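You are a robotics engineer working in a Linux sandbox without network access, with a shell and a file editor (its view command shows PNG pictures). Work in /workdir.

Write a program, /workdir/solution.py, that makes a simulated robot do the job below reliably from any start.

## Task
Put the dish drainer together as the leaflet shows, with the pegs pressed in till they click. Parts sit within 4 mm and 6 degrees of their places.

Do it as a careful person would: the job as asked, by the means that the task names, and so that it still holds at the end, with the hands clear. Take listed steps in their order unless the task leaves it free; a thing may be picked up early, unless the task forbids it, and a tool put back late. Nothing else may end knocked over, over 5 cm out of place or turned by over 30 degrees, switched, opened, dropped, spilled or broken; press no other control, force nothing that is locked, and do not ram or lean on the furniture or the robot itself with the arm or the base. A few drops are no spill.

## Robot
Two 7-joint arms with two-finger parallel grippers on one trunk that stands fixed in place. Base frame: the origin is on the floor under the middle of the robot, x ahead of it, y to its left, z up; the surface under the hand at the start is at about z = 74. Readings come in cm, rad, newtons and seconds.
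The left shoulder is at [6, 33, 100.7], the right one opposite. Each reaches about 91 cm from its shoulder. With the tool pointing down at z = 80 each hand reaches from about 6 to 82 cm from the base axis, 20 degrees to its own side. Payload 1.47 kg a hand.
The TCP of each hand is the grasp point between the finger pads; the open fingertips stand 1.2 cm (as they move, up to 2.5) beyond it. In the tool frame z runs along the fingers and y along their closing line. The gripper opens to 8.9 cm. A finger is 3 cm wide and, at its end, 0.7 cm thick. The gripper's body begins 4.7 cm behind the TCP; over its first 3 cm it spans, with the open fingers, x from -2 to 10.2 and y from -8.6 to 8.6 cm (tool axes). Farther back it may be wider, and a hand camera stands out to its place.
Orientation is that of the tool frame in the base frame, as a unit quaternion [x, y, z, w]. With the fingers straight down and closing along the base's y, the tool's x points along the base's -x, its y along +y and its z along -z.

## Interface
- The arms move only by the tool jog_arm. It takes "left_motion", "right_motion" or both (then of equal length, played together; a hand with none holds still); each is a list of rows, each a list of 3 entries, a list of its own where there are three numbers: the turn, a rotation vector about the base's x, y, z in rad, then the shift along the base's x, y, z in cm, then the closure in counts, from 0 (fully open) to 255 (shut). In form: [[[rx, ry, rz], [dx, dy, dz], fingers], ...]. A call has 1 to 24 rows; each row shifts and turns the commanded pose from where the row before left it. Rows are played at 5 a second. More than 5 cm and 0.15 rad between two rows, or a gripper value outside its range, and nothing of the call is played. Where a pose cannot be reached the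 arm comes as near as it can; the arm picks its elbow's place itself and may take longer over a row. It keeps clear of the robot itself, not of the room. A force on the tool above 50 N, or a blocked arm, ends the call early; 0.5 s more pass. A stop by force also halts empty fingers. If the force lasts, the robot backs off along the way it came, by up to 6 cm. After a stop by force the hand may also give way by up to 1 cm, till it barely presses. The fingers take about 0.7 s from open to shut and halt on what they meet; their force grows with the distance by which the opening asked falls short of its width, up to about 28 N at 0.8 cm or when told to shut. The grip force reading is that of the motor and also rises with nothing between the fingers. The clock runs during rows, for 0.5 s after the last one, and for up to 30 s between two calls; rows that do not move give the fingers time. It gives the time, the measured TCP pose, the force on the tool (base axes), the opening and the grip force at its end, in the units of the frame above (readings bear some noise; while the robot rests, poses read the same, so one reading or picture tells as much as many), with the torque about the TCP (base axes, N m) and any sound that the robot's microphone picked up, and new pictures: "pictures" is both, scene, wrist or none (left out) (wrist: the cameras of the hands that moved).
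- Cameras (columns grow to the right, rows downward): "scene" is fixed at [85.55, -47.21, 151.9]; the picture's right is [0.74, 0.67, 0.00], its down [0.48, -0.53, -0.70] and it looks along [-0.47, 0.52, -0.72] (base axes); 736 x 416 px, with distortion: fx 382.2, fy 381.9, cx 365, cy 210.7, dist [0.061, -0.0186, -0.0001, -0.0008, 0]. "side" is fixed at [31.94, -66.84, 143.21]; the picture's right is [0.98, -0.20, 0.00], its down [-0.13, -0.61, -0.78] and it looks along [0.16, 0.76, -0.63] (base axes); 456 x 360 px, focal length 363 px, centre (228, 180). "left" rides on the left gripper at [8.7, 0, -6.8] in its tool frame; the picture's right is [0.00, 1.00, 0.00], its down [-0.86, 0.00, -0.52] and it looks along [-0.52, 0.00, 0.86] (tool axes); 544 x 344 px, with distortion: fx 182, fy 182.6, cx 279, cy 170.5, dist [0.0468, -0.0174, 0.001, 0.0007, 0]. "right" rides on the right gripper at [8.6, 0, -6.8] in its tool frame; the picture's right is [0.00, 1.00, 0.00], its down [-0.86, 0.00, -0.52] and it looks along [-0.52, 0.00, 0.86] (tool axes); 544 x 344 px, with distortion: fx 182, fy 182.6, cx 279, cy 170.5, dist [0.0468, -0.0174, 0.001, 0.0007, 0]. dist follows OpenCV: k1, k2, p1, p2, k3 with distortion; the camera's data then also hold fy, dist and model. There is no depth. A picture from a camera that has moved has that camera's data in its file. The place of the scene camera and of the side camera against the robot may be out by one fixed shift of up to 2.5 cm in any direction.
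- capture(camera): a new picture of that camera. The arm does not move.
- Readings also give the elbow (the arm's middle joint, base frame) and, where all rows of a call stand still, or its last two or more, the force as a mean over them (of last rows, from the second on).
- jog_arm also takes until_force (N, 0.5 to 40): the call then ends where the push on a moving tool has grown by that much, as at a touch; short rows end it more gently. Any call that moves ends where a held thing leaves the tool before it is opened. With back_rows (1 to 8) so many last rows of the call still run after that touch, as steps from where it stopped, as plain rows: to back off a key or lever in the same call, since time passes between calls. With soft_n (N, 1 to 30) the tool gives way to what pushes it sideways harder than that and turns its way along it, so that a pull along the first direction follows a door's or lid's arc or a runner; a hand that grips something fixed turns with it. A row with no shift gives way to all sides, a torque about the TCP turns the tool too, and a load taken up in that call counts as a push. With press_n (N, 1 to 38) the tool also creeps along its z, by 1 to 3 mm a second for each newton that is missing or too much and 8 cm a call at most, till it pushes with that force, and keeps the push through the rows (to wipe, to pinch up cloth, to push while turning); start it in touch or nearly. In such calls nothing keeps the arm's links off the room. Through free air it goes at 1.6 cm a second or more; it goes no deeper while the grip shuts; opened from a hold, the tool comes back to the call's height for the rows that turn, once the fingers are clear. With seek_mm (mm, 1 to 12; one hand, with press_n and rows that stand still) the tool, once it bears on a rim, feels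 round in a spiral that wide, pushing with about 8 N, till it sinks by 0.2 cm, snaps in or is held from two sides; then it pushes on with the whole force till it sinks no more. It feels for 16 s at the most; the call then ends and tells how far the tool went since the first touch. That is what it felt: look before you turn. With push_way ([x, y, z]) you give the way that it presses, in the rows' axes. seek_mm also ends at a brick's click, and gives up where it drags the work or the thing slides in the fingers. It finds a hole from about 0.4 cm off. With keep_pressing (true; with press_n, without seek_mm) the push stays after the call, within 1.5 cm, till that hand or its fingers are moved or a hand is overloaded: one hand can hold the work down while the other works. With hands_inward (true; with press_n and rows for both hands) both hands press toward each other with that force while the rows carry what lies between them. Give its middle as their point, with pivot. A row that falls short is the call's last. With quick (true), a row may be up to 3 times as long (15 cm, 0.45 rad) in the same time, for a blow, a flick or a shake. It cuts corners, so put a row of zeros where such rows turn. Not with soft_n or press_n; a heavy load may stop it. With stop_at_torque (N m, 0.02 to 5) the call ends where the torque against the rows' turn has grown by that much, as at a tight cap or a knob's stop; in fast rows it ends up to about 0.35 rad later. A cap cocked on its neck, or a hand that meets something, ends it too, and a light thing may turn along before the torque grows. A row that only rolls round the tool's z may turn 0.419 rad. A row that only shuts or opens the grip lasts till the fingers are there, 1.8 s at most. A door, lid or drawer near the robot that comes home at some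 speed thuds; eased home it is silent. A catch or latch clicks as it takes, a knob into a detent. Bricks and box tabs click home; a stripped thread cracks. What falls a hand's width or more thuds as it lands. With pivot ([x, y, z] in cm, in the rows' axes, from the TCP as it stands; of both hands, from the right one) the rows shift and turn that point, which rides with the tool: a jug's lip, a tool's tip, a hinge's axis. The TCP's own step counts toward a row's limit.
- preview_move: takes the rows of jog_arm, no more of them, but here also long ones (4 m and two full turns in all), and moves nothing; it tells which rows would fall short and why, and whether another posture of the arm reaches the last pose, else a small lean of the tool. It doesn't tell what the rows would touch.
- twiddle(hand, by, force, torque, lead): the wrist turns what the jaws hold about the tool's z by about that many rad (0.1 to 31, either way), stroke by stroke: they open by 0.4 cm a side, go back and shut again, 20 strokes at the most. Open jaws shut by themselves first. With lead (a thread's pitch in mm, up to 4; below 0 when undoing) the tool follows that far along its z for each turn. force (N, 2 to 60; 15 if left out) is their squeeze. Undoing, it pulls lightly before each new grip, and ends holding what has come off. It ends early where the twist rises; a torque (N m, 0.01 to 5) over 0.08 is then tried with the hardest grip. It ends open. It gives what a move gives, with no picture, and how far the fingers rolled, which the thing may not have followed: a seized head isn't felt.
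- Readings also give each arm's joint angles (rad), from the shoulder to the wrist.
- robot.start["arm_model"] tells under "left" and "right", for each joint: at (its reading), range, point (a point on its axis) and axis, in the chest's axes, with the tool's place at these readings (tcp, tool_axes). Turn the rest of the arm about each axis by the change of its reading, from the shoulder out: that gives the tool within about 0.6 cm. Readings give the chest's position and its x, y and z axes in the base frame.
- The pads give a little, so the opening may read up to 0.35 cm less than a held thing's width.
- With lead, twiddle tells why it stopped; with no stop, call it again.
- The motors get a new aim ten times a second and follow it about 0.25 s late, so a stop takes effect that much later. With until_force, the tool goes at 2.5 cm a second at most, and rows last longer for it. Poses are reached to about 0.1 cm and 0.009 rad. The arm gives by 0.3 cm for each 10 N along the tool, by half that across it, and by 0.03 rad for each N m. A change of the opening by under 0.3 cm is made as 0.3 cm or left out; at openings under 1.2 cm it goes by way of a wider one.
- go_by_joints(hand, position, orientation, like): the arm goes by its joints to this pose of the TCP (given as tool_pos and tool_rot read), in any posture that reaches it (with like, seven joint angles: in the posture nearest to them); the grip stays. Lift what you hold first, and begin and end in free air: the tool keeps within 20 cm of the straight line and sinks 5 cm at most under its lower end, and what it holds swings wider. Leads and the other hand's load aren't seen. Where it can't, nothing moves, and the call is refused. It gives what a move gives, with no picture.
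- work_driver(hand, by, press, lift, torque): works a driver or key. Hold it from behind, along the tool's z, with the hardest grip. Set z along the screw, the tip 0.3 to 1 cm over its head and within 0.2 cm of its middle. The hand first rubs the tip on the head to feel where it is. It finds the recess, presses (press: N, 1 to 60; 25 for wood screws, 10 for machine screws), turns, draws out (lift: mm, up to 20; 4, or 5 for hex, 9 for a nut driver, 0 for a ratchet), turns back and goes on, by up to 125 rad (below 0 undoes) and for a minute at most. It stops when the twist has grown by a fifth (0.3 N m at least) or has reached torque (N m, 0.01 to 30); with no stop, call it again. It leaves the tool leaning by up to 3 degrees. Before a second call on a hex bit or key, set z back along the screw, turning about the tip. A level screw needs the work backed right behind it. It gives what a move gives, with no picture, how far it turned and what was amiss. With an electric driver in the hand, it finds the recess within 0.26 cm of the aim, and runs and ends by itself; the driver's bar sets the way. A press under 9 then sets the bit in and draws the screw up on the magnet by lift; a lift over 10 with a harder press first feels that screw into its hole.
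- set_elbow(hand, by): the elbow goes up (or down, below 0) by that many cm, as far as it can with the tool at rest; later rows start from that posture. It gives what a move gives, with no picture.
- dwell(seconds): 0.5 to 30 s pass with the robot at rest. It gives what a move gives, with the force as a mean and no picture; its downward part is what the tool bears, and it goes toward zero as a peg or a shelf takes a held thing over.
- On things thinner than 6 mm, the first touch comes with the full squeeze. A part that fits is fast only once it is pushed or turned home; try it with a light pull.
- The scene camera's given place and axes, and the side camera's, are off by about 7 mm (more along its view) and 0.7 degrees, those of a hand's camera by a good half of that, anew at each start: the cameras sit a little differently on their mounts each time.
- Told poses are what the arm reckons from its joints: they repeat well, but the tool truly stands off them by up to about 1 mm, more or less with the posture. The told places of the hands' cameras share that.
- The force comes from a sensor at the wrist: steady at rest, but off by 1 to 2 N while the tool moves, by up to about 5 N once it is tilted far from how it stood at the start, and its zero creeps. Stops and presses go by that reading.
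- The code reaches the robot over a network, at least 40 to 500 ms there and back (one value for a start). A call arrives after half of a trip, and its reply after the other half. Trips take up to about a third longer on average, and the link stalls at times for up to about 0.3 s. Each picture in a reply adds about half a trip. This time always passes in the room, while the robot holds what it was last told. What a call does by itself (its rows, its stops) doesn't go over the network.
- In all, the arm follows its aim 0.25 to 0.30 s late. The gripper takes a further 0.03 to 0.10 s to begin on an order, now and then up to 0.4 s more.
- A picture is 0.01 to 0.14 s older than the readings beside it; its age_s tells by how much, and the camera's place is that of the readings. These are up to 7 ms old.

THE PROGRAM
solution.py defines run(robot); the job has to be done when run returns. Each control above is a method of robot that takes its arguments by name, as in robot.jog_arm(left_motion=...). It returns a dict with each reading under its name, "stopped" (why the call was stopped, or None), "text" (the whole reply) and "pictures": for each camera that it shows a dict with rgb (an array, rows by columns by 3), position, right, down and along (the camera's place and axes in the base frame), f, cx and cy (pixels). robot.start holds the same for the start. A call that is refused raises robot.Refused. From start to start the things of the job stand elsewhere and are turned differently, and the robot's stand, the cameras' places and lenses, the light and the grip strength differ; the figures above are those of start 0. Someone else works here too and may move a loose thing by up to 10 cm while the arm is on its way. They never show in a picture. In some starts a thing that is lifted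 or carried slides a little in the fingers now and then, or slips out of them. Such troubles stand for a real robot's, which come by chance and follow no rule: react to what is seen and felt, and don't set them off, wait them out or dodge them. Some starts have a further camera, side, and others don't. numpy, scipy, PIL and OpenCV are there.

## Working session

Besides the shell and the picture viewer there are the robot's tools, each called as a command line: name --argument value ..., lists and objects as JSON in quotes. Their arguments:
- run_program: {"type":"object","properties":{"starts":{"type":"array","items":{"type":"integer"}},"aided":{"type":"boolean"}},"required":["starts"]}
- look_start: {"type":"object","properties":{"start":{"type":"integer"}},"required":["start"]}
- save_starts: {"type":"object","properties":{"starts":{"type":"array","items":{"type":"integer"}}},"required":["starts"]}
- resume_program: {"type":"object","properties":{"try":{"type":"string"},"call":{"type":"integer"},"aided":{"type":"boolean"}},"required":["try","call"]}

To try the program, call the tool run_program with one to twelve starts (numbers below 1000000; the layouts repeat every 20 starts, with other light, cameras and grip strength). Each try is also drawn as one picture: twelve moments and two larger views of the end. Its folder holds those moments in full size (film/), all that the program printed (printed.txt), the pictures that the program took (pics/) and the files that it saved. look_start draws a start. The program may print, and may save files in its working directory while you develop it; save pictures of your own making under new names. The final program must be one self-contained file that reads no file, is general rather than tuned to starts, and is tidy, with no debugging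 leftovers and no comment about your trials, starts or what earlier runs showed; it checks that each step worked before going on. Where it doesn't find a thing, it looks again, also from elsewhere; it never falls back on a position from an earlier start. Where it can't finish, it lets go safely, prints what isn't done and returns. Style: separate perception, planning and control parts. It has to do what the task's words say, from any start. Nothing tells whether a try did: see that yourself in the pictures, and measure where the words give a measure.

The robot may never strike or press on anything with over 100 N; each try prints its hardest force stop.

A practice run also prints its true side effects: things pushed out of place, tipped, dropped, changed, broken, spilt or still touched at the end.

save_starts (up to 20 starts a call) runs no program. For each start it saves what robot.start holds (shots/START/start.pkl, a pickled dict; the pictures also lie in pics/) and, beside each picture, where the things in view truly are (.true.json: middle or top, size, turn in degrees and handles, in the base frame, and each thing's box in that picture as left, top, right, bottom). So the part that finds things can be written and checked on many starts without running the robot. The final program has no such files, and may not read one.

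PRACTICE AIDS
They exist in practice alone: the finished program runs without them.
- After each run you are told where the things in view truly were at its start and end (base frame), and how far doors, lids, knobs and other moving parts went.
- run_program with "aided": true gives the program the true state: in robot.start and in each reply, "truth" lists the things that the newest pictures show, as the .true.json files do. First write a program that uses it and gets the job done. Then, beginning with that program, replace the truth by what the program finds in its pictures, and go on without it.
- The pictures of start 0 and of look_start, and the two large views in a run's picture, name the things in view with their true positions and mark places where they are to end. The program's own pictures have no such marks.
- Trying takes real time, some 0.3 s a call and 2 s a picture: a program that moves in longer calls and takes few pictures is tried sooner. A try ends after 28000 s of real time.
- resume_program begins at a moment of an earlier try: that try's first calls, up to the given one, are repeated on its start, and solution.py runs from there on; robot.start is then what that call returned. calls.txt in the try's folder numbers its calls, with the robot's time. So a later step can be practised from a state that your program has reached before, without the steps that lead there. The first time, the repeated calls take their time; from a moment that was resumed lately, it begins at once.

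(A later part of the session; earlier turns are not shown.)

```bash
cd /workdir; sed -n 290,540p src/c_perception.py
```

```text
            normals *= np.sign(((view.project(carry(pose, points + 0.1 * out)) - pixels) * normals).sum(axis=1))[:, None]
            marks.append(edge_marks(view, pose, points, normals, reach, "wood", 1.0))
        return marks

    return adjust(board, sight, (0.002, 0.002, 0.1, 2.0, 2.0, 0.05), (1.6, 0.8, 0.4))


def outline(view, kind, pose):
    """Points of a solid part that lie on its outline in the picture, and the outline's outward normals."""
    hulls, points, normals = [], [], []
    for piece in kind.pieces:
        pixels = view.project(carry(pose, piece))
        order = cv2.convexHull(pixels.astype(np.float32), returnPoints=False)[:, 0]
        corners, sides = pixels[order], pixels[np.roll(order, -1)] - pixels[order]
        outward = square_to(sides)
        outward *= np.sign(((corners - corners.mean(axis=0)) * outward).sum())
        ends = np.cumsum(norm(sides, axis=1))
        stations = np.linspace(0, ends[-1], int(np.clip(ends[-1] / 2.5, 8, 80)), endpoint=False)
        k = np.searchsorted(ends, stations)
        back = ((ends[k] - stations) / np.maximum(norm(sides[k], axis=1), 1e-9))[:, None]
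        hulls.append((corners, outward))
        points.append(back * piece[order[k]] + (1 - back) * piece[np.roll(order, -1)[k]])
        normals.append(outward[k])
    points, normals = np.concatenate(points), np.concatenate(normals)
    outer = np.ones(len(points), bool)
    for beyond, (corners, outward) in itertools.product((0.7, 2.0), hulls):
        probes = view.project(carry(pose, points)) + beyond * normals
        outer &= (((probes[:, None] - corners) * outward).sum(axis=2) > 0).any(axis=1)
    return points[outer], normals[outer]


def wire_marks(view, kind, pose, reach, cloud, above):
    """A chrome wire shows as a strip, as wide as the wire, in which the picture is restless."""
    wire = kind.pieces[0]
    keep = view.shows(carry(pose, wire), cloud, 0.6) & (wire[:, 2] > above)
    tangents = np.gradient(view.project(carry(pose, wire)), axis=0)
    scale = view.scale(carry(pose, wire))
    keep &= norm(tangents, axis=1) > 0.1 * scale
    points, normals, scale = wire[keep], square_to(tangents[keep]), scale[keep, None]
    pixels, half, reaches = view.project(carry(pose, points)), WIRE_RADIUS * scale, np.maximum(reach * scale, 1.5)
    slack = math.ceil(reaches.max(initial=1) / STEP) + 1
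    side = math.ceil((half.max(initial=1) + 4) / STEP)
    ticks = np.arange(-slack - side, slack + side + 1) * STEP
    colours = profiles_across(view, view.rgb, pixels, normals, ticks)
    change = norm(np.gradient(colours, STEP, axis=1), axis=2) / (20 + colours.mean(axis=2))
    unrest = np.lib.stride_tricks.sliding_window_view(change / (change + 0.05), 2 * side + 1, axis=1)
    beyond = abs(np.arange(-side, side + 1) * STEP) - half
    rim, field_beside = np.exp(-beyond ** 2 / 1.2), np.exp(-(beyond - 2.8) ** 2 / 1.2)
    weights = rim / rim.sum(axis=1, keepdims=True) - field_beside / field_beside.sum(axis=1, keepdims=True)
    worth = np.einsum("nok,nk->no", unrest, weights)
    offsets = abs(ticks[side:-side])
    best = (worth * ramp(offsets / reaches, 4.0, 0) * (offsets <= reaches)).argmax(axis=1)
    near = abs(np.arange(worth.shape[1]) - best[:, None]) <= 2
    found = np.where(worth[np.arange(len(best)), best] > 0.1, (peaks(np.where(near, worth, 0)) - slack) * STEP, np.nan)
    return Marks(view, points, pixels + found[:, None] * normals, normals, 1.0)


def part_marks(view, kind, pose, reach, cloud=None, above=-1.0):
    """Marks on a part, leaving out its foot up to the height `above`."""
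    if kind in HOOPS:
        return wire_marks(view, kind, pose, reach, cloud, max(above, 0.1))
    points, normals = outline(view, kind, pose)
    seen = view.shows(carry(pose, points), cloud, 0.4) & (points[:, 2] > above)
    return edge_marks(view, pose, points[seen], normals[seen], reach, None if kind is DIVIDER else "green", 1.0)


def fit_part(views, kind, pose, pivot, spread, reaches, cloud=None, above=-1.0):
    """Fits a part's pose. `spread` is how far it may turn about, and shift along, the axes of the frame `pivot` in it."""
    def sight(pivot_pose, reach):
        marks = [part_marks(view, kind, pivot_pose @ inv(pivot), reach, cloud, above) for view in views]
        for mark in marks:
            mark.points = carry(inv(pivot), mark.points)
        return marks

    fit = adjust(pose @ pivot, sight, spread, reaches)
    fit.pose = fit.pose @ inv(pivot)
    return fit


def likelier(expected, *others):
    """The fit near the expected pose, unless another one is clearly better."""
    best = max(others, key=lambda fit: fit.matched * fit.share)
    return best if best.matched * best.share > 1.4 * expected.matched * expected.share + 3 else expected


def fit_upright(views, kind, pose, cloud):
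    """Fits a part that stands in its holder or its seat, where it can lean, and slide along a slot."""
    above = {PEG: 1.7, DIVIDER: 3.0}.get(kind, kind.size[2] - 2.6 if kind in HOOPS else 0.2)
    spread = np.array((0.015, 0.015, 0.001, 0.08, 0.08, 0.03) if kind is PEG else (0.015, 0.003, 0.006, 0.08, 0.08, 0.03))
    wide = spread * ((5, 5, 1, 1, 1, 1) if kind is PEG else (5, 1, 1, 8, 1, 1))
    return likelier(fit_part(views, kind, pose, np.eye(4), spread, (0.5, 0.25), cloud, above),
                    fit_part(views, kind, pose, np.eye(4), wide, (1.3, 0.9, 0.5, 0.25), cloud, above))


def fit_free(views, world, kind, pose, cloud, reaches=(1.2, 0.6, 0.3)):
    """Fits a part that rests freely, flat on one surface or tipped over an edge."""
    pivot = shift(*kind.middle)
    fit = fit_part(views, kind, pose, pivot, (0.1, 0.1, 0.2, 0.8, 0.8, 0.5), reaches, cloud)
    floor = world.floor(carry(fit.pose, kind.cloud[kind.cloud[:, 2] == 0] * 0.9))
    if tilt_of(fit.pose) < 4 and abs(fit.pose[2, 3] - floor.max()) < 0.5:
        x, y, _ = carry(fit.pose, kind.middle)
        flat = fit_part(views, kind, upright(x, y, floor.max(), yaw_of(fit.pose)), pivot, (0.001, 0.001, 0.1, 0.5, 0.5, 0.01), (0.3, 0.2), cloud)
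        if flat.share > 0.85 * fit.share:
            return flat
    return fit


def fit_in_hand(view, kind, held):
    """Fits a part's pose in the tool frame. Between the pads it can slide and turn, and a hoop can roll."""
    views, pivot = [view.in_tool_frame()], frame(held[:3, :3].T, kind.hold)
    spread = np.array((0.012 if kind in HOOPS else 0.003, 0.012, 0.003, 0.06, 0.05, 0.05))
    wide = spread * (10 if kind in HOOPS else 1, 10, 1, 10, 1, 10)
    expected = fit_part(views, kind, held, pivot, spread, (0.25, 0.2))
    rolls = range(-72, 73, 12) if kind in HOOPS and expected.share < 0.6 else (0,)
    starts = [held @ shift(*kind.hold) @ turn("x", roll) @ inv(shift(*kind.hold)) for roll in rolls]
    others = [fit_part(views, kind, start, pivot, wide, (1.2, 0.8, 0.5, 0.3, 0.2)) for start in starts]
    dbg_fits(held, kind, expected, others)  #DBG
    return likelier(expected, *others)


# ----------------------------------------------------------------------------- searching the table

class Survey:
    """What some views show over an area of the table, as level maps, in which to search for shapes."""

    def __init__(self, views, table, low, high, step, margin):
        self.views, self.table, self.step, self.margin = views, table, step, math.ceil(margin / step)
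        self.low = np.array(low, float) - self.margin * step
        self.shape = tuple(np.ceil((np.array(high) - low) / step).astype(int) + 2 * self.margin + 1)
        self.cells = self.low + step * np.moveaxis(np.indices(self.shape), 0, -1)
        self.maps = {}

    def level(self, shade, height):
        """From -1 to 1: how much the views agree on the shade there. A green thing has to show in all of them."""
        if (shade, height) not in self.maps:
            points = np.dstack([self.cells, np.full(self.shape, self.table + height)])
            pixels = [view.project(points) for view in self.views]
            seen = np.array([view.sample(view.free, at) > 0.99 for view, at in zip(self.views, pixels)])
            values = np.array([view.sample(view.shade(shade), at) for view, at in zip(self.views, pixels)])
            count = seen.sum(axis=0)
            mean = (values * seen).sum(axis=0) / np.maximum(count, 1)
            if shade == "green":
                mean = np.where(count > 1, 0.3 * mean + 0.7 * np.where(seen, values, 1).min(axis=0), 0)
            self.maps[shade, height] = np.where(count > 0, 2 * mean - 1, 0).astype(np.float32)
        return self.maps[shade, height]

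    def search(self, probes, yaws, count=1, apart=5.0):
        """The best (score, pose) for a shape given as (shade, points, weight); the poses' z is the table's."""
        size = np.array(self.shape) - 2 * self.margin
        scores = np.zeros((len(yaws), *size), np.float32)
        for (shade, points, weight), (score, yaw) in itertools.product(probes, zip(scores, yaws)):
            for i, j, k in np.rint(carry(turn("z", yaw), points) / self.step).astype(int) + (self.margin, self.margin, 0):
                score += weight / len(points) * self.level(shade, k * self.step)[i:i + size[0], j:j + size[1]]
        cells, found = self.cells[self.margin:-self.margin, self.margin:-self.margin], []
        for _ in range(count):
            k, i, j = np.unravel_index(scores.argmax(), scores.shape)
            found.append((float(scores[k, i, j]), upright(*cells[i, j], self.table, yaws[k])))
            scores[:, norm(cells - cells[i, j], axis=2) < apart] = -9
        return found


def learn_table(views, table):
    """Sets the camera's table colour: the commonest one in the work area."""
    points = grid(span(WORK_AREA[0][0], WORK_AREA[1][0], 1), span(WORK_AREA[0][1], WORK_AREA[1][1], 1), (table,))
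    colours = np.concatenate([view.sample(cv2.blur(np.dstack([view.hue, view.grey]), (3, 3)), view.project(points[view.shows(points)]))
                              for view in views])
    counts, edges = np.histogramdd(colours[:, :2], bins=60, range=[(-0.6, 0.6)] * 2)
    peak = np.unravel_index(ndimage.gaussian_filter(counts, 1.0).argmax(), counts.shape)
    commonest = np.array([edge[k] + 0.01 for edge, k in zip(edges, peak)])
    views[0].camera.table = np.median(colours[norm(colours[:, :2] - commonest, axis=1) < 0.05], axis=0)


def rectangle_probes(shade, half, height):
    def band(offset, z):
        return rectangle_marks((0, 0), np.add(half, offset), z, 0.5, 2.0)[:, 0]

    inside = np.r_[band(-1.0, height), band(-3.5, height), band(-7.0, height)]
    return [(shade, inside, 1.0), (shade, band(1.5, height), -0.5), ("table", band(1.5, height), 0.3)]


def find_rectangles(survey, shade, half, height, count):
    found = survey.search(rectangle_probes(shade, half, height), range(-90, 90, 3), count, apart=18)
    dbg('rect', shade, [(round(score, 2), pose[:2, 3], round(yaw_of(pose))) for score, pose in found])  #DBG
    return [pose for score, pose in found if score > 0.75]


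def find_leaflet(views, table):
    """The pose of the leaflet's foot, or None."""
    def rows(lengths, across):
        return np.array([(0.59 * s, y, 0.81 * s) for s in lengths for y in across])

    probes = [("paper", rows((1.2, 3.7, 7.4, 12.3), span(-20, 20, 2)), 1.0), ("paper", rows((1.2, 3.7, 7.4, 12.3), (-23, 23)), -0.3),
              ("paper", grid((-1.5,), span(-20, 20, 2), (0,)), -0.5), ("paper", rows((1.2,), span(-20, 20, 2)), 0.5)]
    (score, pose), = Survey(views, table, (45, -40), (95, 45), 1.0, 25).search(probes, range(-45, 46, 3))
    dbg('leaflet', score, pose[:2, 3], yaw_of(pose))  #DBG
    return pose if score > 0.8 else None


def orient_base(views, pose):
    """The empty base's pose from that of its rectangle: its bores tell which way round it stands."""
    fits = [adjust(pose @ turn("z", angle), lambda at, reach: [bore_marks(view, at, range(len(BORES)), reach) for view in views],
                   (0.002, 0.002, 0.05, 1.0, 1.0, 0.3), (1.5, 1.0, 0.6)) for angle in (0, 180)]
    dbg('orient', [(fit.matched, fit.sought) for fit in fits])  #DBG
    return max(fits, key=lambda fit: fit.matched).pose


def presence(views, kind, pose):
    """From 0 to 1: how clearly the views show the part standing in its holder at `pose`."""
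    if kind not in HOOPS:
        fit = fit_part(views, kind, pose, np.eye(4), (0.01, 0.01, 0.001, 0.08, 0.08, 0.03), (0.4, 0.25), above=3.0)
        return fit.share * (fit.matched > 15)
    bar = carry(pose, kind.pieces[0][kind.pieces[0][:, 2] > kind.size[2] - 0.6])
    values = np.concatenate([view.sample(view.shade("metal"), view.project(bar[view.shows(bar)])) for view in views])
    return values.sum() / max(len(values), 15)


def parts_in_holders(views, board, kinds, holders):
    """The parts that stand in the given holders of a board."""
    parts = []
    for holder in holders:
        guesses = [(kind, board @ holder @ turn(axis, lean), 0.1 * bool(lean)) for kind in kinds
                   for axis, lean in (("x", 0), ("x", 4), ("x", -4), ("y", 4), ("y", -4))[:5 if kind is PEG else 3]]
        evidence = [presence(views, kind, pose) - doubt for kind, pose, doubt in guesses]
        dbg(' holder', [kind.name for kind in kinds], np.array(evidence))  #DBG
        if max(evidence) > 0.5:
            parts.append(Part(*guesses[np.argmax(evidence)][:2], in_holder=True))
    return parts


def find_free(views, world, kind, centre, radius):
    """The cup or the spout where it stands within `radius` of `centre`: a Fit, or None."""
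    half = np.array(kind.size[:2]) / 2 if kind is CUP else np.array([2.7, 1.7])
    heights = (2.0, 4.0, 6.0, 8.0) if kind is CUP else (1.0, 2.0)

    def band(offset):
        return np.concatenate([rectangle_marks((0, 0), half + offset, z, 0.3, 1.2)[:, 0] for z in heights])

    survey = Survey(views, world.table, centre - radius, centre + radius, 0.5, 9)
    known = [part for part in world.parts if part.kind is not kind]
    cloud, fits = world.obstacles([part for part in world.parts if part not in known]), []
    for score, pose in survey.search([("green", band(-0.5), 1.0), ("green", band(1.3), -0.7)], range(0, 180, 10), 6, apart=3):
        taken = any(norm(carry(part.pose, part.kind.middle)[:2] - pose[:2, 3]) < part.kind.size[1] / 2 + 1.2 for part in known)
        if score > 0.2 and not taken and len(fits) < 4:
            pose[2, 3] = world.floor(pose[None, :3, 3])[0]
            fits += [fit_free(views, world, kind, pose @ turn("z", angle), cloud, (1.6, 1.2, 0.8, 0.5, 0.3))
                     for angle in ((0,) if kind is CUP else (0, 180))]
            dbg(' free', kind.name, round(score, 2), pose[:2, 3], [(f.matched, f.sought, round(tilt_of(f.pose))) for f in fits[-2:]])  #DBG
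    fits = [fit for fit in fits if fit.share > 0.5 and fit.matched > 40]
    return max(fits, key=lambda fit: fit.share, default=None)
```

```bash
cd /workdir; cat src/d_plan.py
```

```text
# ======================================================================================== planning

FINGERS_DOWN = frame(np.diag([1.0, -1.0, -1.0]))
STRAIGHT_ELBOW = 0.8            # the elbow joint stays bent by more than this
WRIST_ROLL_LIMIT = 2.7
VIEW_AIM = 13.0                 # what is looked at lies this many degrees above the picture's middle


def tool_down(azimuth, lean=0.0):
    """Fingers down with the camera on the side of `azimuth`; `lean` swings the fingertips to that side."""
    return turn("z", azimuth) @ turn("y", -lean) @ FINGERS_DOWN


def looking_at(target, distance, azimuth, off):
    """The tool pose whose camera sees the target above the fingers, from `off` degrees off the vertical."""
    camera = np.asarray(target, float) + distance * (turn("z", azimuth) @ turn("y", off))[:3, 2]
    tool = tool_down(azimuth, CAMERA_LEAN - VIEW_AIM - off)
    return shift(*(camera - tool[:3, :3] @ CAMERA_IN_TOOL)) @ tool


class Kinematics:
    """One arm's joints, for judging reach and for turning the wrist the way round that it can go."""

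    def __init__(self, start, hand):
        model = start["arm_model"][hand]
        chest = frame(np.array(start["chest axes"]).T, start["chest position"])
        self.home, self.limits = np.array(model["at"]), np.array(model["range"])
        self.points, self.axes = carry(chest, model["point"]), np.array(model["axis"]) @ chest[:3, :3].T
        self.axes /= norm(self.axes, axis=1)[:, None]
        self.tool = chest @ frame(np.array(model["tool_axes"]).T, model["tcp"])
        self.shoulder = self.points[0]

    def forward(self, joints):
        """The tool's pose, and a point and the direction of each joint's axis."""
        matrix, origin, points, axes = np.eye(3), np.zeros(3), [], []
        for point, axis, angle in zip(self.points, self.axes, joints - self.home):
            points.append(matrix @ point + origin)
            axes.append(matrix @ axis)
            step = rotation(axes[-1] * angle)
            matrix, origin = step @ matrix, step @ (origin - points[-1]) + points[-1]
        return frame(matrix, origin) @ self.tool, np.array(points), np.array(axes)

    def bearing(self, point):
        return math.degrees(math.atan2(point[1] - self.shoulder[1], point[0] - self.shoulder[0]))

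    def solve(self, goal):
        """Joint angles for the goal with the elbow up, or None."""
        joints = np.array([math.radians(self.bearing(goal[:3, 3])) * self.axes[0][2], 0.2, 0, 1.8, 0, 1.1, 0])
        pose, _, axes = self.forward(joints)
        joints[6] = math.atan2(axes[6] @ np.cross(pose[:3, 0], goal[:3, 0]), pose[:3, 0] @ goal[:3, 0])
        free = [0, 1, 3, 4, 5, 6]
        for _ in range(25):
            pose, points, axes = self.forward(joints)
            error = np.r_[goal[:3, 3] - pose[:3, 3], 30 * rotvec(goal @ inv(pose))]
            if norm(error) < 0.03:
                joints[6] = (joints[6] + math.pi) % (2 * math.pi) - math.pi
                return joints
            jacobian = np.c_[np.cross(axes, pose[:3, 3] - points), 30 * axes].T[:, free]
            step = np.linalg.solve(jacobian.T @ jacobian + np.eye(6), jacobian.T @ error)
            joints[free] += step / max(1, abs(step).max() / 0.4)
        return None

    def allows(self, joints):
        return (joints is not None and joints[3] > STRAIGHT_ELBOW and joints[5] > 0.15
                and np.all(joints > self.limits[:, 0] + 0.1) and np.all(joints < self.limits[:, 1] - 0.1))

    def reaches(self, goal):
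        return self.allows(self.solve(goal))

    def strain(self, goal):
        """0 for a comfortable pose, more near the arm's limits, infinite beyond them."""
        joints = self.solve(goal)
        if not self.allows(joints) or abs(joints[6]) > WRIST_ROLL_LIMIT:
            return math.inf
        return 2 * max(0, 1.1 - joints[3]) + max(0, abs(joints[6]) - 1.8) + max(0, 0.4 - joints[5])

    def path(self, start, joints, goal):
        """Poses along the straight line to the goal, each within one row's reach of the one before."""
        target = self.solve(goal)

        def attitude(t):
            if target is None:
                return rotation(t * rotvec(goal @ inv(start))) @ start[:3, :3]
            return rotation((1 - t) * slack) @ self.forward(joints + t * (target - joints))[0][:3, :3]

        slack = rotvec(start @ inv(self.forward(joints)[0]))
        probes = [attitude(t) for t in np.linspace(0, 1, 21)]
        sweep = 20 * max(norm(rotvec(b @ a.T)) for a, b in zip(probes, probes[1:]))
        count = max(1, math.ceil(sweep / 0.13), math.ceil(gap(start, goal) / 4))
        return [frame(attitude(t), start[:3, 3] + t * (goal[:3, 3] - start[:3, 3]))
                for t in np.linspace(0, 1, count + 1)[1:-1]] + [goal]


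def clearance(world, obstacles, tool, opening, way=UP, length=12.0):
    """The least room that the hand has at `tool` and on the straight way there from `length` along `way`."""
    boxes = gripper_boxes(opening)
    corners = carry(tool, np.concatenate([grid(*box.T) for box in boxes[[0, 1, 8, 9, -1]]]))
    room = (corners[:, 2] - world.floor(corners)).min() + 0.3
    near = obstacles[norm(obstacles - carry(tool, (0, 0, -8)), axis=1) < 24]
    local, step = carry(inv(tool), near), way @ tool[:3, :3]
    for along in np.arange(0, length + 0.1, 1.5):
        points = local - along * step
        points = points[np.all((points > (-8.5, -11, -34)) & (points < (13, 11, 4.5)), axis=1)]
        if len(points):
            room = min(room, box_distance(points, boxes).min())
    return min(room, 2.0)


def room_for(kind, pose, obstacles):
    """The least room beside a part that is let down to `pose`."""
    half = np.array(kind.size) / 2
    column = np.array([[(-half[0], -half[1], 0.3), (half[0], half[1], 30)]])
    return box_distance(carry(inv(pose), obstacles), column).min()


class Terrain:
    """A height map of the table and of what stands on it, widened by a margin, for moves through the air."""
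    ORIGIN, SHAPE = np.array([-10.0, -110.0]), (140, 220)

    def __init__(self, world, but=(), margin=3):
        points = world.obstacles(but)
        heights = np.full(self.SHAPE, world.table + max(BOARD_TOP, world.unknown))
        if world.base is not None and world.unknown <= PARTS_HEIGHT:
            heights[self.cells(carry(world.base, grid(span(-16, 16, 0.5), span(-10.5, 10.5, 0.5), (0,))))] = world.table + BASE_RIM
        np.maximum.at(heights, self.cells(points), points[:, 2])
        self.heights = ndimage.maximum_filter(heights, size=2 * margin + 1)
        self.ceiling = world.table + PARTS_HEIGHT + 1.0

    def cells(self, points):
        return tuple(np.clip(np.rint(points[:, :2] - self.ORIGIN).astype(int), 0, np.array(self.SHAPE) - 1).T)

    def lift(self, tool, body, spare=1.5):
        """How much higher the tool has to be for `body` (points in the tool frame) to pass over everything."""
        points = carry(tool, body)
        return max(0.0, (self.heights[self.cells(points)] + spare - points[:, 2]).max())

    def hover(self, tool, body):
        return raised(tool, self.lift(tool, body))

    def cruise(self, arm, tool, body):
        """The tool raised, as far as the arm reaches, till it would pass over any part, wherever that has been put."""
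        low = self.hover(tool, body)
        for rise in np.arange(self.ceiling - carry(low, body)[:, 2].min(), 0, -2.0):
            if arm.reaches(raised(low, rise)):
                return raised(low, rise)
        return low


def hand_body(opening, kind=None, part_in_tool=None):
    """Points on the hand and on what it holds, in the tool frame."""
    body = np.concatenate([grid(*box.T) for box in gripper_boxes(opening)])
    return body if kind is None else np.r_[body, carry(part_in_tool, kind.cloud[::3])]


def route(arm, terrain, start, joints, goal, body):
    """Poses that lead from start, straight up and then over the terrain, to above the goal."""
    level = [start] + arm.path(start, joints, goal)
    far = abs(carry(start, body) - carry(goal, body))[:, :2].max() > 6
    heights = np.array([(terrain.cruise(arm, pose, body) if far else terrain.hover(pose, body))[2, 3] for pose in level])
    for k in range(1, len(level) - 1):
        if arm.reaches(raised(level[k], min(heights[:k].max(), heights[k + 1:].max()) - level[k][2, 3])):
            heights[k] = max(heights[k], min(heights[:k].max(), heights[k + 1:].max()))
    corners = [start] + [raised(pose, z - pose[2, 3]) for pose, z in zip(level, heights)]
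    poses = []
    for a, b in zip(corners, corners[1:]):
        if gap(a, b) > 0.05 or angle_between(a, b) > 0.05:
            poses += straight(a, b)
    return poses


def straight(a, b, step=4.5):
    count = max(1, math.ceil(gap(a, b) / step), math.ceil(angle_between(a, b) / 8.2))
    swing = rotvec(b @ inv(a))
    return [frame(rotation(t * swing) @ a[:3, :3], a[:3, 3] + t * (b[:3, 3] - a[:3, 3]))
            for t in np.linspace(0, 1, count + 1)[1:]]


@dataclass
class Hold:
    """A way to hold a part."""
    tool_in_part: np.ndarray
    width: float                # of the part between the pads
    cost: float = 0.0

    @property
    def release(self):
        """The opening that lets go."""
        return self.width + 1.2

    def way(self, pose):
        """Along which the open hand leaves the part at `pose`: upward, but square to the closing line."""
        closing = (pose @ self.tool_in_part)[:3, 1]
        return unit(UP - closing[2] * closing)


@dataclass
class Transfer:
    arm: Kinematics
    hold: Hold
    opening: float              # of the fingers on their way to the part
    target: np.ndarray
    cost: float


LEANS = (0, 10, -10, 20, -20, 30, -30, 38, -38)
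STEEP_LEANS = (47, -47, 56, -56)
HOOP_ROLLS = {20: 0.0, -20: 0.0, 30: 0.6, -30: 0.6, 10: 0.6, -10: 0.6, 0: 1.2}    # a rolled hoop shows its legs to the camera


def hold_at(point, side, lean, depth, width, cost, roll=0):
    """The Hold with `point` between the pads and the fingertips `depth` beyond it."""
    tool = shift(*point) @ turn("x", roll) @ tool_down(side, lean) @ shift(z=depth - fingertip(width))
    return Hold(tool, width, cost + (lean / 20) ** 2)


def seat_holds(kind):
    """The ways to hold a part for fitting it."""
    found = []
    rolls = HOOP_ROLLS if kind in HOOPS else {0: 0.0}
    for side, roll, lean, (rank, depth) in itertools.product(kind.turns if kind is PEG else (0, 180), rolls, LEANS, enumerate(kind.depths)):
        point, cost = np.array(kind.hold, float), 0.3 * rank + rolls[roll]
        if kind is SPOUT:       # a finger that leans outward has to keep off the base's rim
            point[0] += 1.5 * max(0, tool_down(side, lean)[0, 2])
            cost += 0.4 * (side == 0)
        found.append(hold_at(point, side, lean, depth, kind.width, cost, roll))
    return found


def spare_holds(kind):
    """Further ways to get hold of the cup or the spout, good enough for setting it aside."""
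    if kind is CUP:
        return ([hold_at((x, 0, kind.hold[2]), side, lean, 0.8, kind.width, 0.5)
                 for x, side, lean in itertools.product((-2.5, 2.5), (0, 180), LEANS + STEEP_LEANS)]
                + [hold_at((x, 0, 8.9), side, lean, 1.6, WALL, 1.5)
                   for x, side, lean in itertools.product((-4.37, 4.37), (90, 270), LEANS[:5])])
    found = []
    for side, lean in itertools.product((0, 180), LEANS + STEEP_LEANS):
        depth = (0.8 - 1.5 * math.sin(math.radians(abs(lean)))) / math.cos(math.radians(lean))
        found += [hold_at((x, y, 1.4), side, lean, depth, WALL if y else kind.width, 0.5 + abs(y))
                  for x in (-0.4, 0.4, 1.2) for y in (0, -1.55, 1.55)]
    return found + [hold_at((0, 0, 1.3), side, 0, 1.0, kind.size[0], 3.0) for side in (90, 270)]


def alike(kind, pose):
    """The poses in which a part looks as it does in this one."""
    return [pose @ turn("z", angle) for angle in kind.turns]


class Planner:
    """Chooses hands, holds and places for the parts."""

    def __init__(self, world, arms):
        self.world, self.arms = world, arms

    def strain(self, arm, terrain, kind, pose, hold):
        tool = pose @ hold.tool_in_part
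        low = arm.strain(tool)
        if low == math.inf:
            return low
        return low + arm.strain(terrain.hover(tool, hand_body(hold.width, kind, inv(hold.tool_in_part))))

    def picks(self, part, holds, ignore=()):
        """The Transfers, still without a target, that can take the part up; those with the cheapest holds first."""
        obstacles, terrain = self.world.obstacles([part, *ignore]), Terrain(self.world, [part, *ignore])
        arms = [arm for arm in self.arms.values() if norm(part.pose[:2, 3] - arm.shoulder[:2]) < 85]
        for hold in sorted(holds, key=lambda hold: hold.cost):
            tool = part.pose @ hold.tool_in_part
            if clearance(self.world, obstacles, tool, hold.width) < 0.45:
                continue
            for spare in (1.4,) if hold.width == WALL else (2.4, 1.4):
                opening = min(FULL_OPENING, hold.width + spare)
                room = clearance(self.world, obstacles, tool, opening, hold.way(part.pose))
                if room >= 0.45:
                    for arm in arms:
                        cost = self.strain(arm, terrain, part.kind, part.pose, hold) + 0.3 * (arm.shoulder[1] * part.pose[1, 3] < 0)
                        if cost < math.inf:
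                            yield Transfer(arm, hold, opening, None, hold.cost + cost + max(0, 1 - room))
                    break

    def place(self, arm, terrain, obstacles, kind, target, hold):
        tool = target @ hold.tool_in_part
        room = min(clearance(self.world, obstacles, tool, hold.release, hold.way(target)),
                   clearance(self.world, obstacles, tool, hold.width))
        return self.strain(arm, terrain, kind, target, hold) + max(0, 0.8 - room) if room >= 0.3 else math.inf

    def unblocked(self, kind, targets, ignore=()):
        """The targets that no loose part is in the way of."""
        loose = self.world.part_cloud([*self.world.seated(), *ignore])
        return [target for target in targets if room_for(kind, target, loose) > 0.8]

    def best_target(self, arm, targets):
        """Of some poses, the one that the arm can best bring its load to as it holds it now, or None."""
        obstacles, terrain = self.world.obstacles(), Terrain(self.world)
        targets = self.unblocked(arm.load, targets)
        costs = [self.place(arm, terrain, obstacles, arm.load, target, arm.hold) for target in targets]
        return targets[np.argmin(costs)] if min(costs, default=math.inf) < math.inf else None

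    def transfer(self, part, picks, targets, ignore=()):
        """The best of the picks that brings the part to one of the target poses, or None."""
        obstacles, terrain = self.world.obstacles([part, *ignore]), Terrain(self.world, [part, *ignore])
        targets, best = self.unblocked(part.kind, targets, [part, *ignore]), Transfer(None, None, 0, None, math.inf)
        for pick in picks if targets else ():
            if pick.hold.cost >= best.cost:
                break
            for target in targets if pick.cost < best.cost else ():
                cost = pick.cost + self.place(pick.arm, terrain, obstacles, part.kind, target, pick.hold)
                if cost < best.cost:
                    best = replace(pick, target=target, cost=cost)
        return best if best.arm else None

    def to_seat(self, part, seat, ignore=()):
        picks = self.picks(part, seat_holds(part.kind), ignore)
        return self.transfer(part, picks, alike(part.kind, self.world.base @ seat), ignore)

    def free_spots(self, kind, but=()):
        """Poses on the cup board where a part would stand free, the roomiest first."""
        world = self.world
        obstacles = np.r_[world.obstacles(but), carry(world.base @ STEPS[0][1], box_skin((-3, 9), (-7, 7), (0, 9), 1.5))]
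        obstacles = obstacles[obstacles[:, 2] > world.table + BOARD_TOP + 0.3]
        reach = norm(kind.size[:2]) / 2
        spots = []
        for x, y in grid(span(-BOARD_HALF[0] + reach, BOARD_HALF[0] - reach, 2), span(-BOARD_HALF[1] + reach, BOARD_HALF[1] - reach, 2)):
            pose = world.cup_board @ shift(x, y, BOARD_TOP)
            spots.append((norm(obstacles[:, :2] - pose[:2, 3], axis=1).min() - reach, pose))
        chosen = []
        for room, pose in sorted(spots, key=lambda spot: -spot[0]):
            if room > 1.0 and all(gap(pose, other) > 4.5 for other in chosen):
                chosen.append(pose)
        return chosen[:6]

    def aside_picks(self, part, ignore=()):
        return list(itertools.islice(self.picks(part, seat_holds(part.kind) + spare_holds(part.kind), ignore), 16))

    def aside(self, part, then):
        """A Transfer of the part to a free spot, after which the plan `then()` can be made; or None."""
        old, picks = part.pose, self.aside_picks(part)
        for spot in self.free_spots(part.kind, [part]) if picks else ():
            moves = []
            for angle in range(0, 360, 45):
                move = self.transfer(part, picks, [spot @ turn("z", angle)])
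                if move:
                    part.pose = move.target
                    follow = then()
                    part.pose = old
                    moves += [(move.cost + 2 * follow.cost, move)] if follow else []
            if moves:
                return min(moves, key=lambda entry: entry[0])[1]
        return None

    def make_way(self, part, seat):
        """For a part that can't go straight to its seat: (part to set aside, its Transfer), or None."""
        others = [other for other in self.world.loose(CUP, SPOUT) if other is not part]
        options = [(other, lambda: self.to_seat(part, seat)) for other in others if self.to_seat(part, seat, [other])]
        if part.kind in (CUP, SPOUT):
            options.append((part, lambda: self.to_seat(part, seat)))
            if self.aside_picks(part):
                options.append((part, lambda: self.to_seat(part, seat, others)))
            else:
                options += [(other, lambda: next(iter(self.aside_picks(part)), None)) for other in others if self.aside_picks(part, [other])]
        for moved, then in options:
            plan = self.aside(moved, then)
            if plan:
                return moved, plan
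        return None

    def next_move(self, kind, seat):
        """(part, Transfer, True) to fill the seat; (part, Transfer, False) to make way for that; or None."""
        parts = self.world.loose(kind)
        moves = [(part, plan, True) for part in parts for plan in [self.to_seat(part, seat)] if plan]
        if moves:
            return min(moves, key=lambda move: move[1].cost)
        return next((move + (False,) for part in parts for move in [self.make_way(part, seat)] if move), None)

    def resting_place(self, arm):
        """Where the arm can put its load away: a free holder, or else a free spot. None if there is no such place."""
        kind = arm.load
        if kind in (CUP, SPOUT):
            return self.best_target(arm, [spot @ turn("z", angle) for spot in self.free_spots(kind) for angle in range(0, 360, 45)])
        return self.best_target(arm, [pose for holder in self.world.free_holders(kind) for pose in alike(kind, holder)])


def viewpoint(arm, terrain, body, target, distance, side, slant):
    """A reachable tool pose from which the camera sees the target from about that side, or None."""
    for off in (slant, slant - 12, slant + 12, slant - 24, slant - 36, slant - 48):
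        for extra in (0, 3, 6, 10):
            tool = looking_at(target, distance + extra, arm.bearing(target) + side, off)
            if terrain.lift(tool, body) == 0:
                if arm.strain(tool) < 0.8:
                    return tool
                break
    return None


def viewpoints(arm, terrain, body, targets, distance, count, slants, sides=range(-135, 136, 15)):
    """Up to `count` viewpoints on well spread sides; they take turns at the targets and the slants."""
    sides = [side for side in sides if viewpoint(arm, terrain, body, targets[0], distance, side, slants[0]) is not None]
    picks = sorted(set(np.rint(np.linspace(0, len(sides) - 1, count)).astype(int))) if sides else []
    poses = [viewpoint(arm, terrain, body, targets[n % len(targets)], distance, sides[k], slants[n % len(slants)])
             for n, k in enumerate(picks)]
    return [pose for pose in poses if pose is not None]


def view_of_base(arm, terrain, body, base, tool):
    """A pose, turned like `tool` and as near the base's best view as the arm gets, from which to measure the base."""
    sight = (tool @ turn("y", VIEW_AIM - CAMERA_LEAN))[:3, 2]
    best = carry(base, (0, 0, BASE_RIM)) - 23 * sight - carry(tool, CAMERA_IN_TOOL)
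    for share in (0.7, 0.4, 0):
        pose = terrain.hover(shift(*(share * best[:2]), max(best[2], 3)) @ tool, body)
        if arm.strain(pose) < math.inf:
            return pose
    return terrain.hover(tool, body)


def gripped(kind, planned, seen):
    """A part's pose in the tool frame once the pads have centred it and turned it square to themselves."""
    matrix = rotation((0, rotvec(seen @ inv(planned))[1], 0)) @ planned[:3, :3]
    return frame(matrix, carry(seen, kind.hold) * (1, 0, 1) - matrix @ kind.hold)
```

```bash
cd /workdir; cat src/e_control.py; cat dev/hooks.py dev/off.py dev/sh.py dev/truthworld.py dev/exp1.py
```

```text
# ========================================================================================= control

ROWS_PER_CALL = 24
SHUT = 255
GRIP_TOLERANCE = 0.22       # between the opening and the width of what is held


class Trouble(Exception):
    """A step didn't work out; the text says how."""


class Link:
    """The robot and its latest readings."""

    def __init__(self, robot):
        self.robot, self.readings = robot, robot.start

    def call(self, control, **arguments):
        """Returns why the call was stopped, or None."""
        try:
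            self.readings = getattr(self.robot, control)(**arguments)
        except self.robot.Refused as refusal:
            raise Trouble(f"the robot refused a move: {refusal}")
        dbg_call(self, control, arguments)  #DBG
        return self.readings["stopped"]


class Arm(Kinematics):
    """One arm with its gripper and its camera."""

    def __init__(self, link, hand):
        super().__init__(link.robot.start, hand)
        self.link, self.hand = link, hand
        self.camera = Camera()
        self.closure = 0
        self.load, self.hold = None, None       # the Kind of part that the hand holds, and its Hold
        self.side = math.copysign(1, self.shoulder[1])

    def reading(self, name):
        return np.array(self.link.readings[f"{self.hand}_{name}"], float)

    @property
    def pose(self):
        return frame(Rotation.from_quat(self.reading("tool_rot")).as_matrix(), self.reading("tool_pos"))

    @property
    def joints(self):
        return self.reading("joint angles")

    @property
    def opening(self):
        return float(self.reading("opening"))

    @property
    def held(self):
        """The load's pose in the tool frame."""
        return inv(self.hold.tool_in_part)

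    @property
    def body(self):
        return hand_body(self.opening, self.load, self.load and self.held)

    def jog(self, steps, **options):
        """Plays (turn, shift) steps. Returns why they were stopped, or None."""
        rows = [[np.asarray(swing, float).tolist(), np.asarray(step, float).tolist(), self.closure] for swing, step in steps]
        for first in range(0, len(rows), ROWS_PER_CALL):
            stopped = self.link.call("jog_arm", **{f"{self.hand}_motion": rows[first:first + ROWS_PER_CALL]}, **options)
            if self.load and self.opening < self.hold.width - GRIP_TOLERANCE:
                lost, self.load = self.load, None
                raise Trouble(f"the {lost.name} slipped out of the fingers")
            if stopped:
                return stopped
        return None

    def follow(self, poses, **options):
        return self.jog([(rotvec(b @ inv(a)), b[:3, 3] - a[:3, 3]) for a, b in zip([self.pose] + poses, poses)], **options)

    def slide(self, vector, step=4.5, **options):
        """Shifts the tool without turning it."""
        count = max(1, math.ceil(norm(vector) / step))
        return self.jog([(np.zeros(3), np.asarray(vector) / count)] * count, **options)

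    def wait(self, rows=1, **options):
        return self.jog([(np.zeros(3), np.zeros(3))] * rows, **options)

    def travel(self, goal, terrain):
        """Goes to the goal over the terrain, feeling its way on the last stretch down. True if it got there."""
        body = self.body
        for _ in range(3):
            if abs(self.joints[2]) > 0.5 and terrain.lift(self.pose, body) == 0:
                self.link.call("set_elbow", hand=self.hand, by=30)
            self.follow(route(self, terrain, self.pose, self.joints, goal, body))
            above = self.pose
            if norm((above - goal)[:2, 3]) > 3 or angle_between(above, goal) > 8:
                continue
            if gap(above, goal) > 0.3 and self.follow(straight(above, goal, 1.5), until_force=6):
                self.follow(straight(self.pose, above))
                raise Trouble(f"the {self.hand} hand met something on its way down")
            if gap(self.pose, goal) < 0.4 and angle_between(self.pose, goal) < 1.5:
                return True
        dbg('  short', self.hand, goal[:3, 3], self.pose[:3, 3], angle_between(self.pose, goal), self.joints)  #DBG
        return False

    def settle(self, goal, point=(0, 0, 0), tolerance=0.035):
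        """Brings a point of the tool frame exactly over where it is at the goal."""
        for _ in range(3):
            if angle_between(self.pose, goal) < 0.45 and gap(self.pose, goal) < 1.0:
                break
            self.follow(straight(self.pose, goal, 2.0))
        for _ in range(6):
            error = carry(goal, point) - carry(self.pose, point)
            if norm(error[:2]) < tolerance:
                break
            self.slide(error + (0.15 * UP if norm(error) < 0.13 else 0))

    def feel_down(self, depth, force=3.0, step=0.2):
        """Sinks by `depth`, or till the tool meets something. True if it met something."""
        return self.slide(-depth * UP, step, until_force=force) is not None

    def seek(self):
        """Feels round on a rim for the way in."""
        self.wait(2, press_n=9, seek_mm=5, push_way=(-UP).tolist())

    def open_to(self, opening):
        self.load = None
        self.closure = int(np.clip(round(SHUT * (1 - opening / FULL_OPENING)), 0, SHUT))
        self.wait()

    def look(self):
        picture = self.link.robot.capture(camera=self.hand)["pictures"][self.hand]
        dbg_shot(self, picture)  #DBG
        return View(picture, self.pose, self.opening, self.camera)

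import pickle,traceback,io
np.set_printoptions(precision=2,suppress=True,linewidth=220)
D=dict(tag='',step='',shots=[],truth=[],all={},calls=0,t=0,log=[],echo=False,early=[])
def dbg(*a):
    s=' '.join(str(round(float(x),3) if isinstance(x,(float,np.floating)) else x) for x in a); D['log'].append(s)
    if D['echo']: print(s)
def tag(t): D['tag']=t
def dbg_call(link,control,arguments):
    D['calls']+=1; r=link.readings; D['t']=r['time']
    if r.get('heard'): dbg('  HEARD',r['heard'],'call',D['calls'],D['tag'])
    if r['stopped'] and 'as much as was asked' not in r['stopped']: dbg('  STOP',D['calls'],D['tag'],r['stopped'][:230],r['left_opening'],r['right_opening'],r['left_tool_pos'],r['right_tool_pos'])
def dbg_shot(arm,p):
    D['calls']+=1; q={k:v for k,v in p.items() if k!='rgb'}; q['png']=cv2.imencode('.png',p['rgb'])[1].tobytes()
    D['shots'].append(dict(tag=D['step']+D['tag'],hand=arm.hand,pic=q,truth=D['truth'],tool=arm.pose,opening=arm.opening,held=arm.held if arm.load else None,kind=arm.load and arm.load.name,call=D['calls']))
    if D['tag'] in('over','calib','board','rebase','search'): D['early'].extend(D['truth'])
    for t in D['truth']:
        if t['name'] not in KN or t['name'] in('cutlery cup','drain spout'):
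            o=D['all'].get(t['name']); c=np.array(t.get('centre') or t.get('top') or [0,0,0])
            if o is not None and norm(o[0]-c)>0.8 and not (arm.load and KN.get(t['name'],[0])[0] is arm.load) and not o[1]: dbg('  MOVED',t['name'],o[0],c,t.get('yaw'),t.get('tilt'),D['step']+D['tag'],'call',D['calls'])
            D['all'][t['name']]=(c,bool(arm.load and KN.get(t['name'],[0])[0] is arm.load))
def true_of(kind,pose):
    c=[t for t in D['truth'] if t['name'] in KN and KN[t['name']][0] is kind]; mid=carry(pose,kind.middle)
    return min(c,key=lambda t:norm(np.array(t['centre'])-mid)) if c else None
def brief(kind,pose):
    t=true_of(kind,pose)
    if t is None: return 'T-'
    d=np.array(t['centre'])-carry(pose,kind.middle); per=360 if kind is SPOUT else 180
    return f"T d={(d@pose[:3,:3]).round(2)} yaw={0 if kind is PEG else (t['yaw']+KN[t['name']][1]-yaw_of(pose)+per/2)%per-per/2:.1f} tilt={t.get('tilt')}/{tilt_of(pose):.1f}"+(' BAD' if norm(d)>0.35 else '')
def dbg_base(pose):
    for t in D['truth']:
        if t['name']=='drainer base': return f"T d={((np.array(t['centre'][:2])-pose[:2,3])@pose[:2,:2]).round(2)} yaw={(t['yaw']-yaw_of(pose)+180)%360-180:.1f}"
    return ''
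def dbg_world(w):
    D['truth']=D['early'][::-1]; D['early']=[]; dbg('WORLD t',D['t'],len(w.parts),'base',dbg_base(w.base))
    for p in w.parts:
        if p.seat is None: dbg('  ',p.kind.name,p.pose[:3,3],brief(p.kind,p.pose))
    if D['truth'] and w.leaflet is not None:
        t=world_from(D['truth']).leaflet; dbg('   leaflet',None if t is None else (inv(t)@w.leaflet)[:2,3])
def dbg_part(s,part,fit): dbg(s,D['tag'],fit.matched,fit.sought,carry(inv(part.pose)@fit.pose,part.kind.middle)-part.kind.middle,brief(part.kind,fit.pose))
def dbg_fits(held,k,*f):
    fits=[f[0],max(f[1],key=lambda x:x.matched*x.share)]
    D['fits']=' '.join(f"| {f.matched}/{f.sought} {carry(inv(held)@f.pose,k.middle)-k.middle} {np.degrees(rotvec(inv(held)@f.pose))[:2].round(1)}" for f in fits)
def dbg_held(arm,fit):
    dbg(' held',D['tag'],round(arm.opening,2),'prior',brief(arm.load,arm.pose@arm.held),D['fits'],'->',brief(arm.load,arm.pose@fit.pose))
def dbg_step(job,part,plan):
    D['step']=f"{len(job.world.seated())}{part.kind.name[:3]}_"
    dbg('==',D['step'],plan.arm.hand,f"cost {plan.cost:.1f} lean {180-tilt_of(plan.hold.tool_in_part):.0f} w {plan.hold.width} t {D['t']} call {D['calls']}")
def dbg_in(arm,target,what):
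    dbg(' in',np.array(what),(inv(target)@arm.pose@arm.held)[:3,3],'call',D['calls'])
def dbg_basefit(job,arm,view):
    w=job.world; fit=fit_base([view],w.base,w.free_bores(),w.part_cloud(),carry(arm.held,arm.load.cloud),(0.5,0.25))
    dbg(' basein',fit.matched,fit.sought,(inv(w.base)@fit.pose)[:3,3],round(yaw_of(inv(w.base)@fit.pose),2),dbg_base(fit.pose))
def dbg_trouble(job,trouble): dbg('TROUBLE',D['step']+D['tag'],trouble,'call',D['calls']); D['step']+='R'
class Spy:
    def __init__(s,r): s.r=r; s.start=r.start; s.Refused=r.Refused
    def __getattr__(s,n): return getattr(s.r,n)
    def capture(s,**k):
        r=s.r.capture(**k); D['truth']=r.get('truth') or []; return r
_run=run
def run(robot):
    try: _run(Spy(robot))
    except Exception: dbg(traceback.format_exc()); raise
    finally:
        dbg('END t',D['t'],'calls',D['calls'],'pics',len(D['shots']))
        pickle.dump(D['shots'],open('shots.pkl','wb')); open('log.txt','w').write('\n'.join(D['log'])+'\n')
import sys,time; sys.path.insert(0,'/workdir/dev')
from sh import *
exec(''.join(open('/workdir/'+f).read() for f in ['src/a_geom.py','src/b_kit.py','src/c_perception.py','src/d_plan.py','src/e_control.py','src/f_job.py','dev/truthworld.py','dev/hooks.py']))
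np.set_printoptions(precision=3,suppress=True,linewidth=200)
D['echo']=True
CAM={'left':Camera(),'right':Camera()}
def view(s):
    v=View(s['pic'],s['tool'],s['opening'],CAM[s['hand']]); v.s=s; return v
def setup(sh):
    B={}
    for h in CAM:
        CAM[h]=Camera(); learn_table([view(s) for s in sh if s['tag']=='over' and s['hand']==h],74)
        vs=[view(s) for s in sh if s['tag']=='calib' and s['hand']==h]; B[h]=calibrate(vs,tbase(vs[0].s))
    return B
def show(v,marks,pose,size=150,sc=3):
    u=v.project(carry(pose,marks.points)) if len(marks.points) else v.project(pose[:3,3][None]); im=draw(v,u,(255,0,0),sc=sc); draw(v,marks.pixels,(0,255,255),im,sc)
    c=((u.min(0)+u.max(0))/2*sc).astype(int); return cv2.getRectSubPix(im,(size*sc,size*sc),(float(c[0]),float(c[1])))
def tbase(s):
    t=[t for t in s['truth'] if t['name']=='drainer base'][0]; return upright(*t['centre'][:2],74,t['yaw'])
def draw(v,pts,col,im=None,sc=3,box=None):
    if im is None: im=cv2.resize(v.s['pic']['rgb'],None,fx=sc,fy=sc,interpolation=cv2.INTER_CUBIC)
    for u in pts:
        if np.isfinite(u).all() and abs(u).max()<5000: cv2.circle(im,(int((u[0]+0.5)*sc*4),int((u[1]+0.5)*sc*4)),4,col,-1,cv2.LINE_AA,2)
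    return im
def old(run):
    out=[]
    for s in pickle.load(open(f'/workdir/runs/{run:03d}_start0/shots.pkl','rb')):
        h=s['cam']; r=s['read']; out.append(dict(tag=s['tag'],hand=h,pic=s['pic'],truth=s['truth'],tool=frame(Rotation.from_quat(r[h+'_tool_rot']).as_matrix(),r[h+'_tool_pos']),opening=r[h+'_opening']))
    return out
import pickle,cv2,numpy as np,sys,re,glob
sys.path.insert(0,'/workdir/dev')
from mont import montage
def folder(run):
    a=str(run).split('.'); return glob.glob(f'/workdir/runs/{int(a[0]):03d}_start'+(a[1] if len(a)>1 else '*'))[0]
def load(run):
    d=folder(run); sh=pickle.load(open(d+'/shots.pkl','rb'))
    for s in sh: s['pic']['rgb']=cv2.imdecode(np.frombuffer(s['pic']['png'],np.uint8),1)
    return sh
if __name__=='__main__':
    sel=[s for s in load(sys.argv[1]) if re.fullmatch(sys.argv[2],s['tag'])]
    n=int(sys.argv[3]); sc=float(sys.argv[4]); crop=list(map(int,sys.argv[5].split(','))) if len(sys.argv)>5 else [0,0,9999,9999]
    montage([cv2.resize(s['pic']['rgb'][crop[1]:crop[3],crop[0]:crop[2]],None,fx=sc,fy=sc,interpolation=cv2.INTER_CUBIC) for s in sel],n,'/tmp/a.png',[s['tag'] for s in sel])
KN={'tall hoop':(TALL_HOOP,90),'low hoop':(LOW_HOOP,90),'cutlery cup':(CUP,90),'cup divider':(DIVIDER,0),'drain spout':(SPOUT,0),'glass peg':(PEG,0)}
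def true_pose(t):
    k,dy=KN[t['name']]; c=t['centre']; return upright(c[0],c[1],c[2]-k.size[2]/2,t['yaw']+dy)
def world_from(things):
    w=World(); seen=set()
    for t in things:
        c=t.get('centre'); key=(t['name'],tuple(c or ()))
        if key in seen: continue
        seen.add(key)
        if t['name']=='drainer base': w.base=upright(c[0],c[1],74,t['yaw'])
        if t['name']=='hoop board': w.hoop_board=upright(c[0],c[1],74,t['yaw']+90)
        if t['name']=='cutlery cup board': w.cup_board=upright(c[0],c[1],74,t['yaw']+90)
        if t['name']=='leaflet': w.leaflet=upright(c[0],c[1],74,t['yaw']+90)@shift(-9.65)
        if t['name'] in KN: w.parts.append(Part(KN[t['name']][0],true_pose(t)))
    return w

def run(robot):
    job=Job(robot); lo=job.lookout; w=job.world; lo.survey()
    for kind,seat in [STEPS[9],STEPS[10],STEPS[7],STEPS[8],STEPS[11]]:
        try:
            part,plan,direct=job.planner.next_move(kind,seat)
            arm=job.take(part,plan); home=Terrain(w).cruise(arm,arm.pose,arm.body)
            for k in range(5):
                lo.go(arm,shift(0,-8,0)@home); lo.go(arm,shift(0,12,6)@home); tag(f'ride{k}'); arm.look()
                dbg(' ride',k,round(arm.opening,2),brief(kind,arm.pose@arm.held))
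            job.insert(arm,inv(w.base)@plan.target)
        except Trouble as t:
            dbg_trouble(job,t)
            if kind is CUP: break
```

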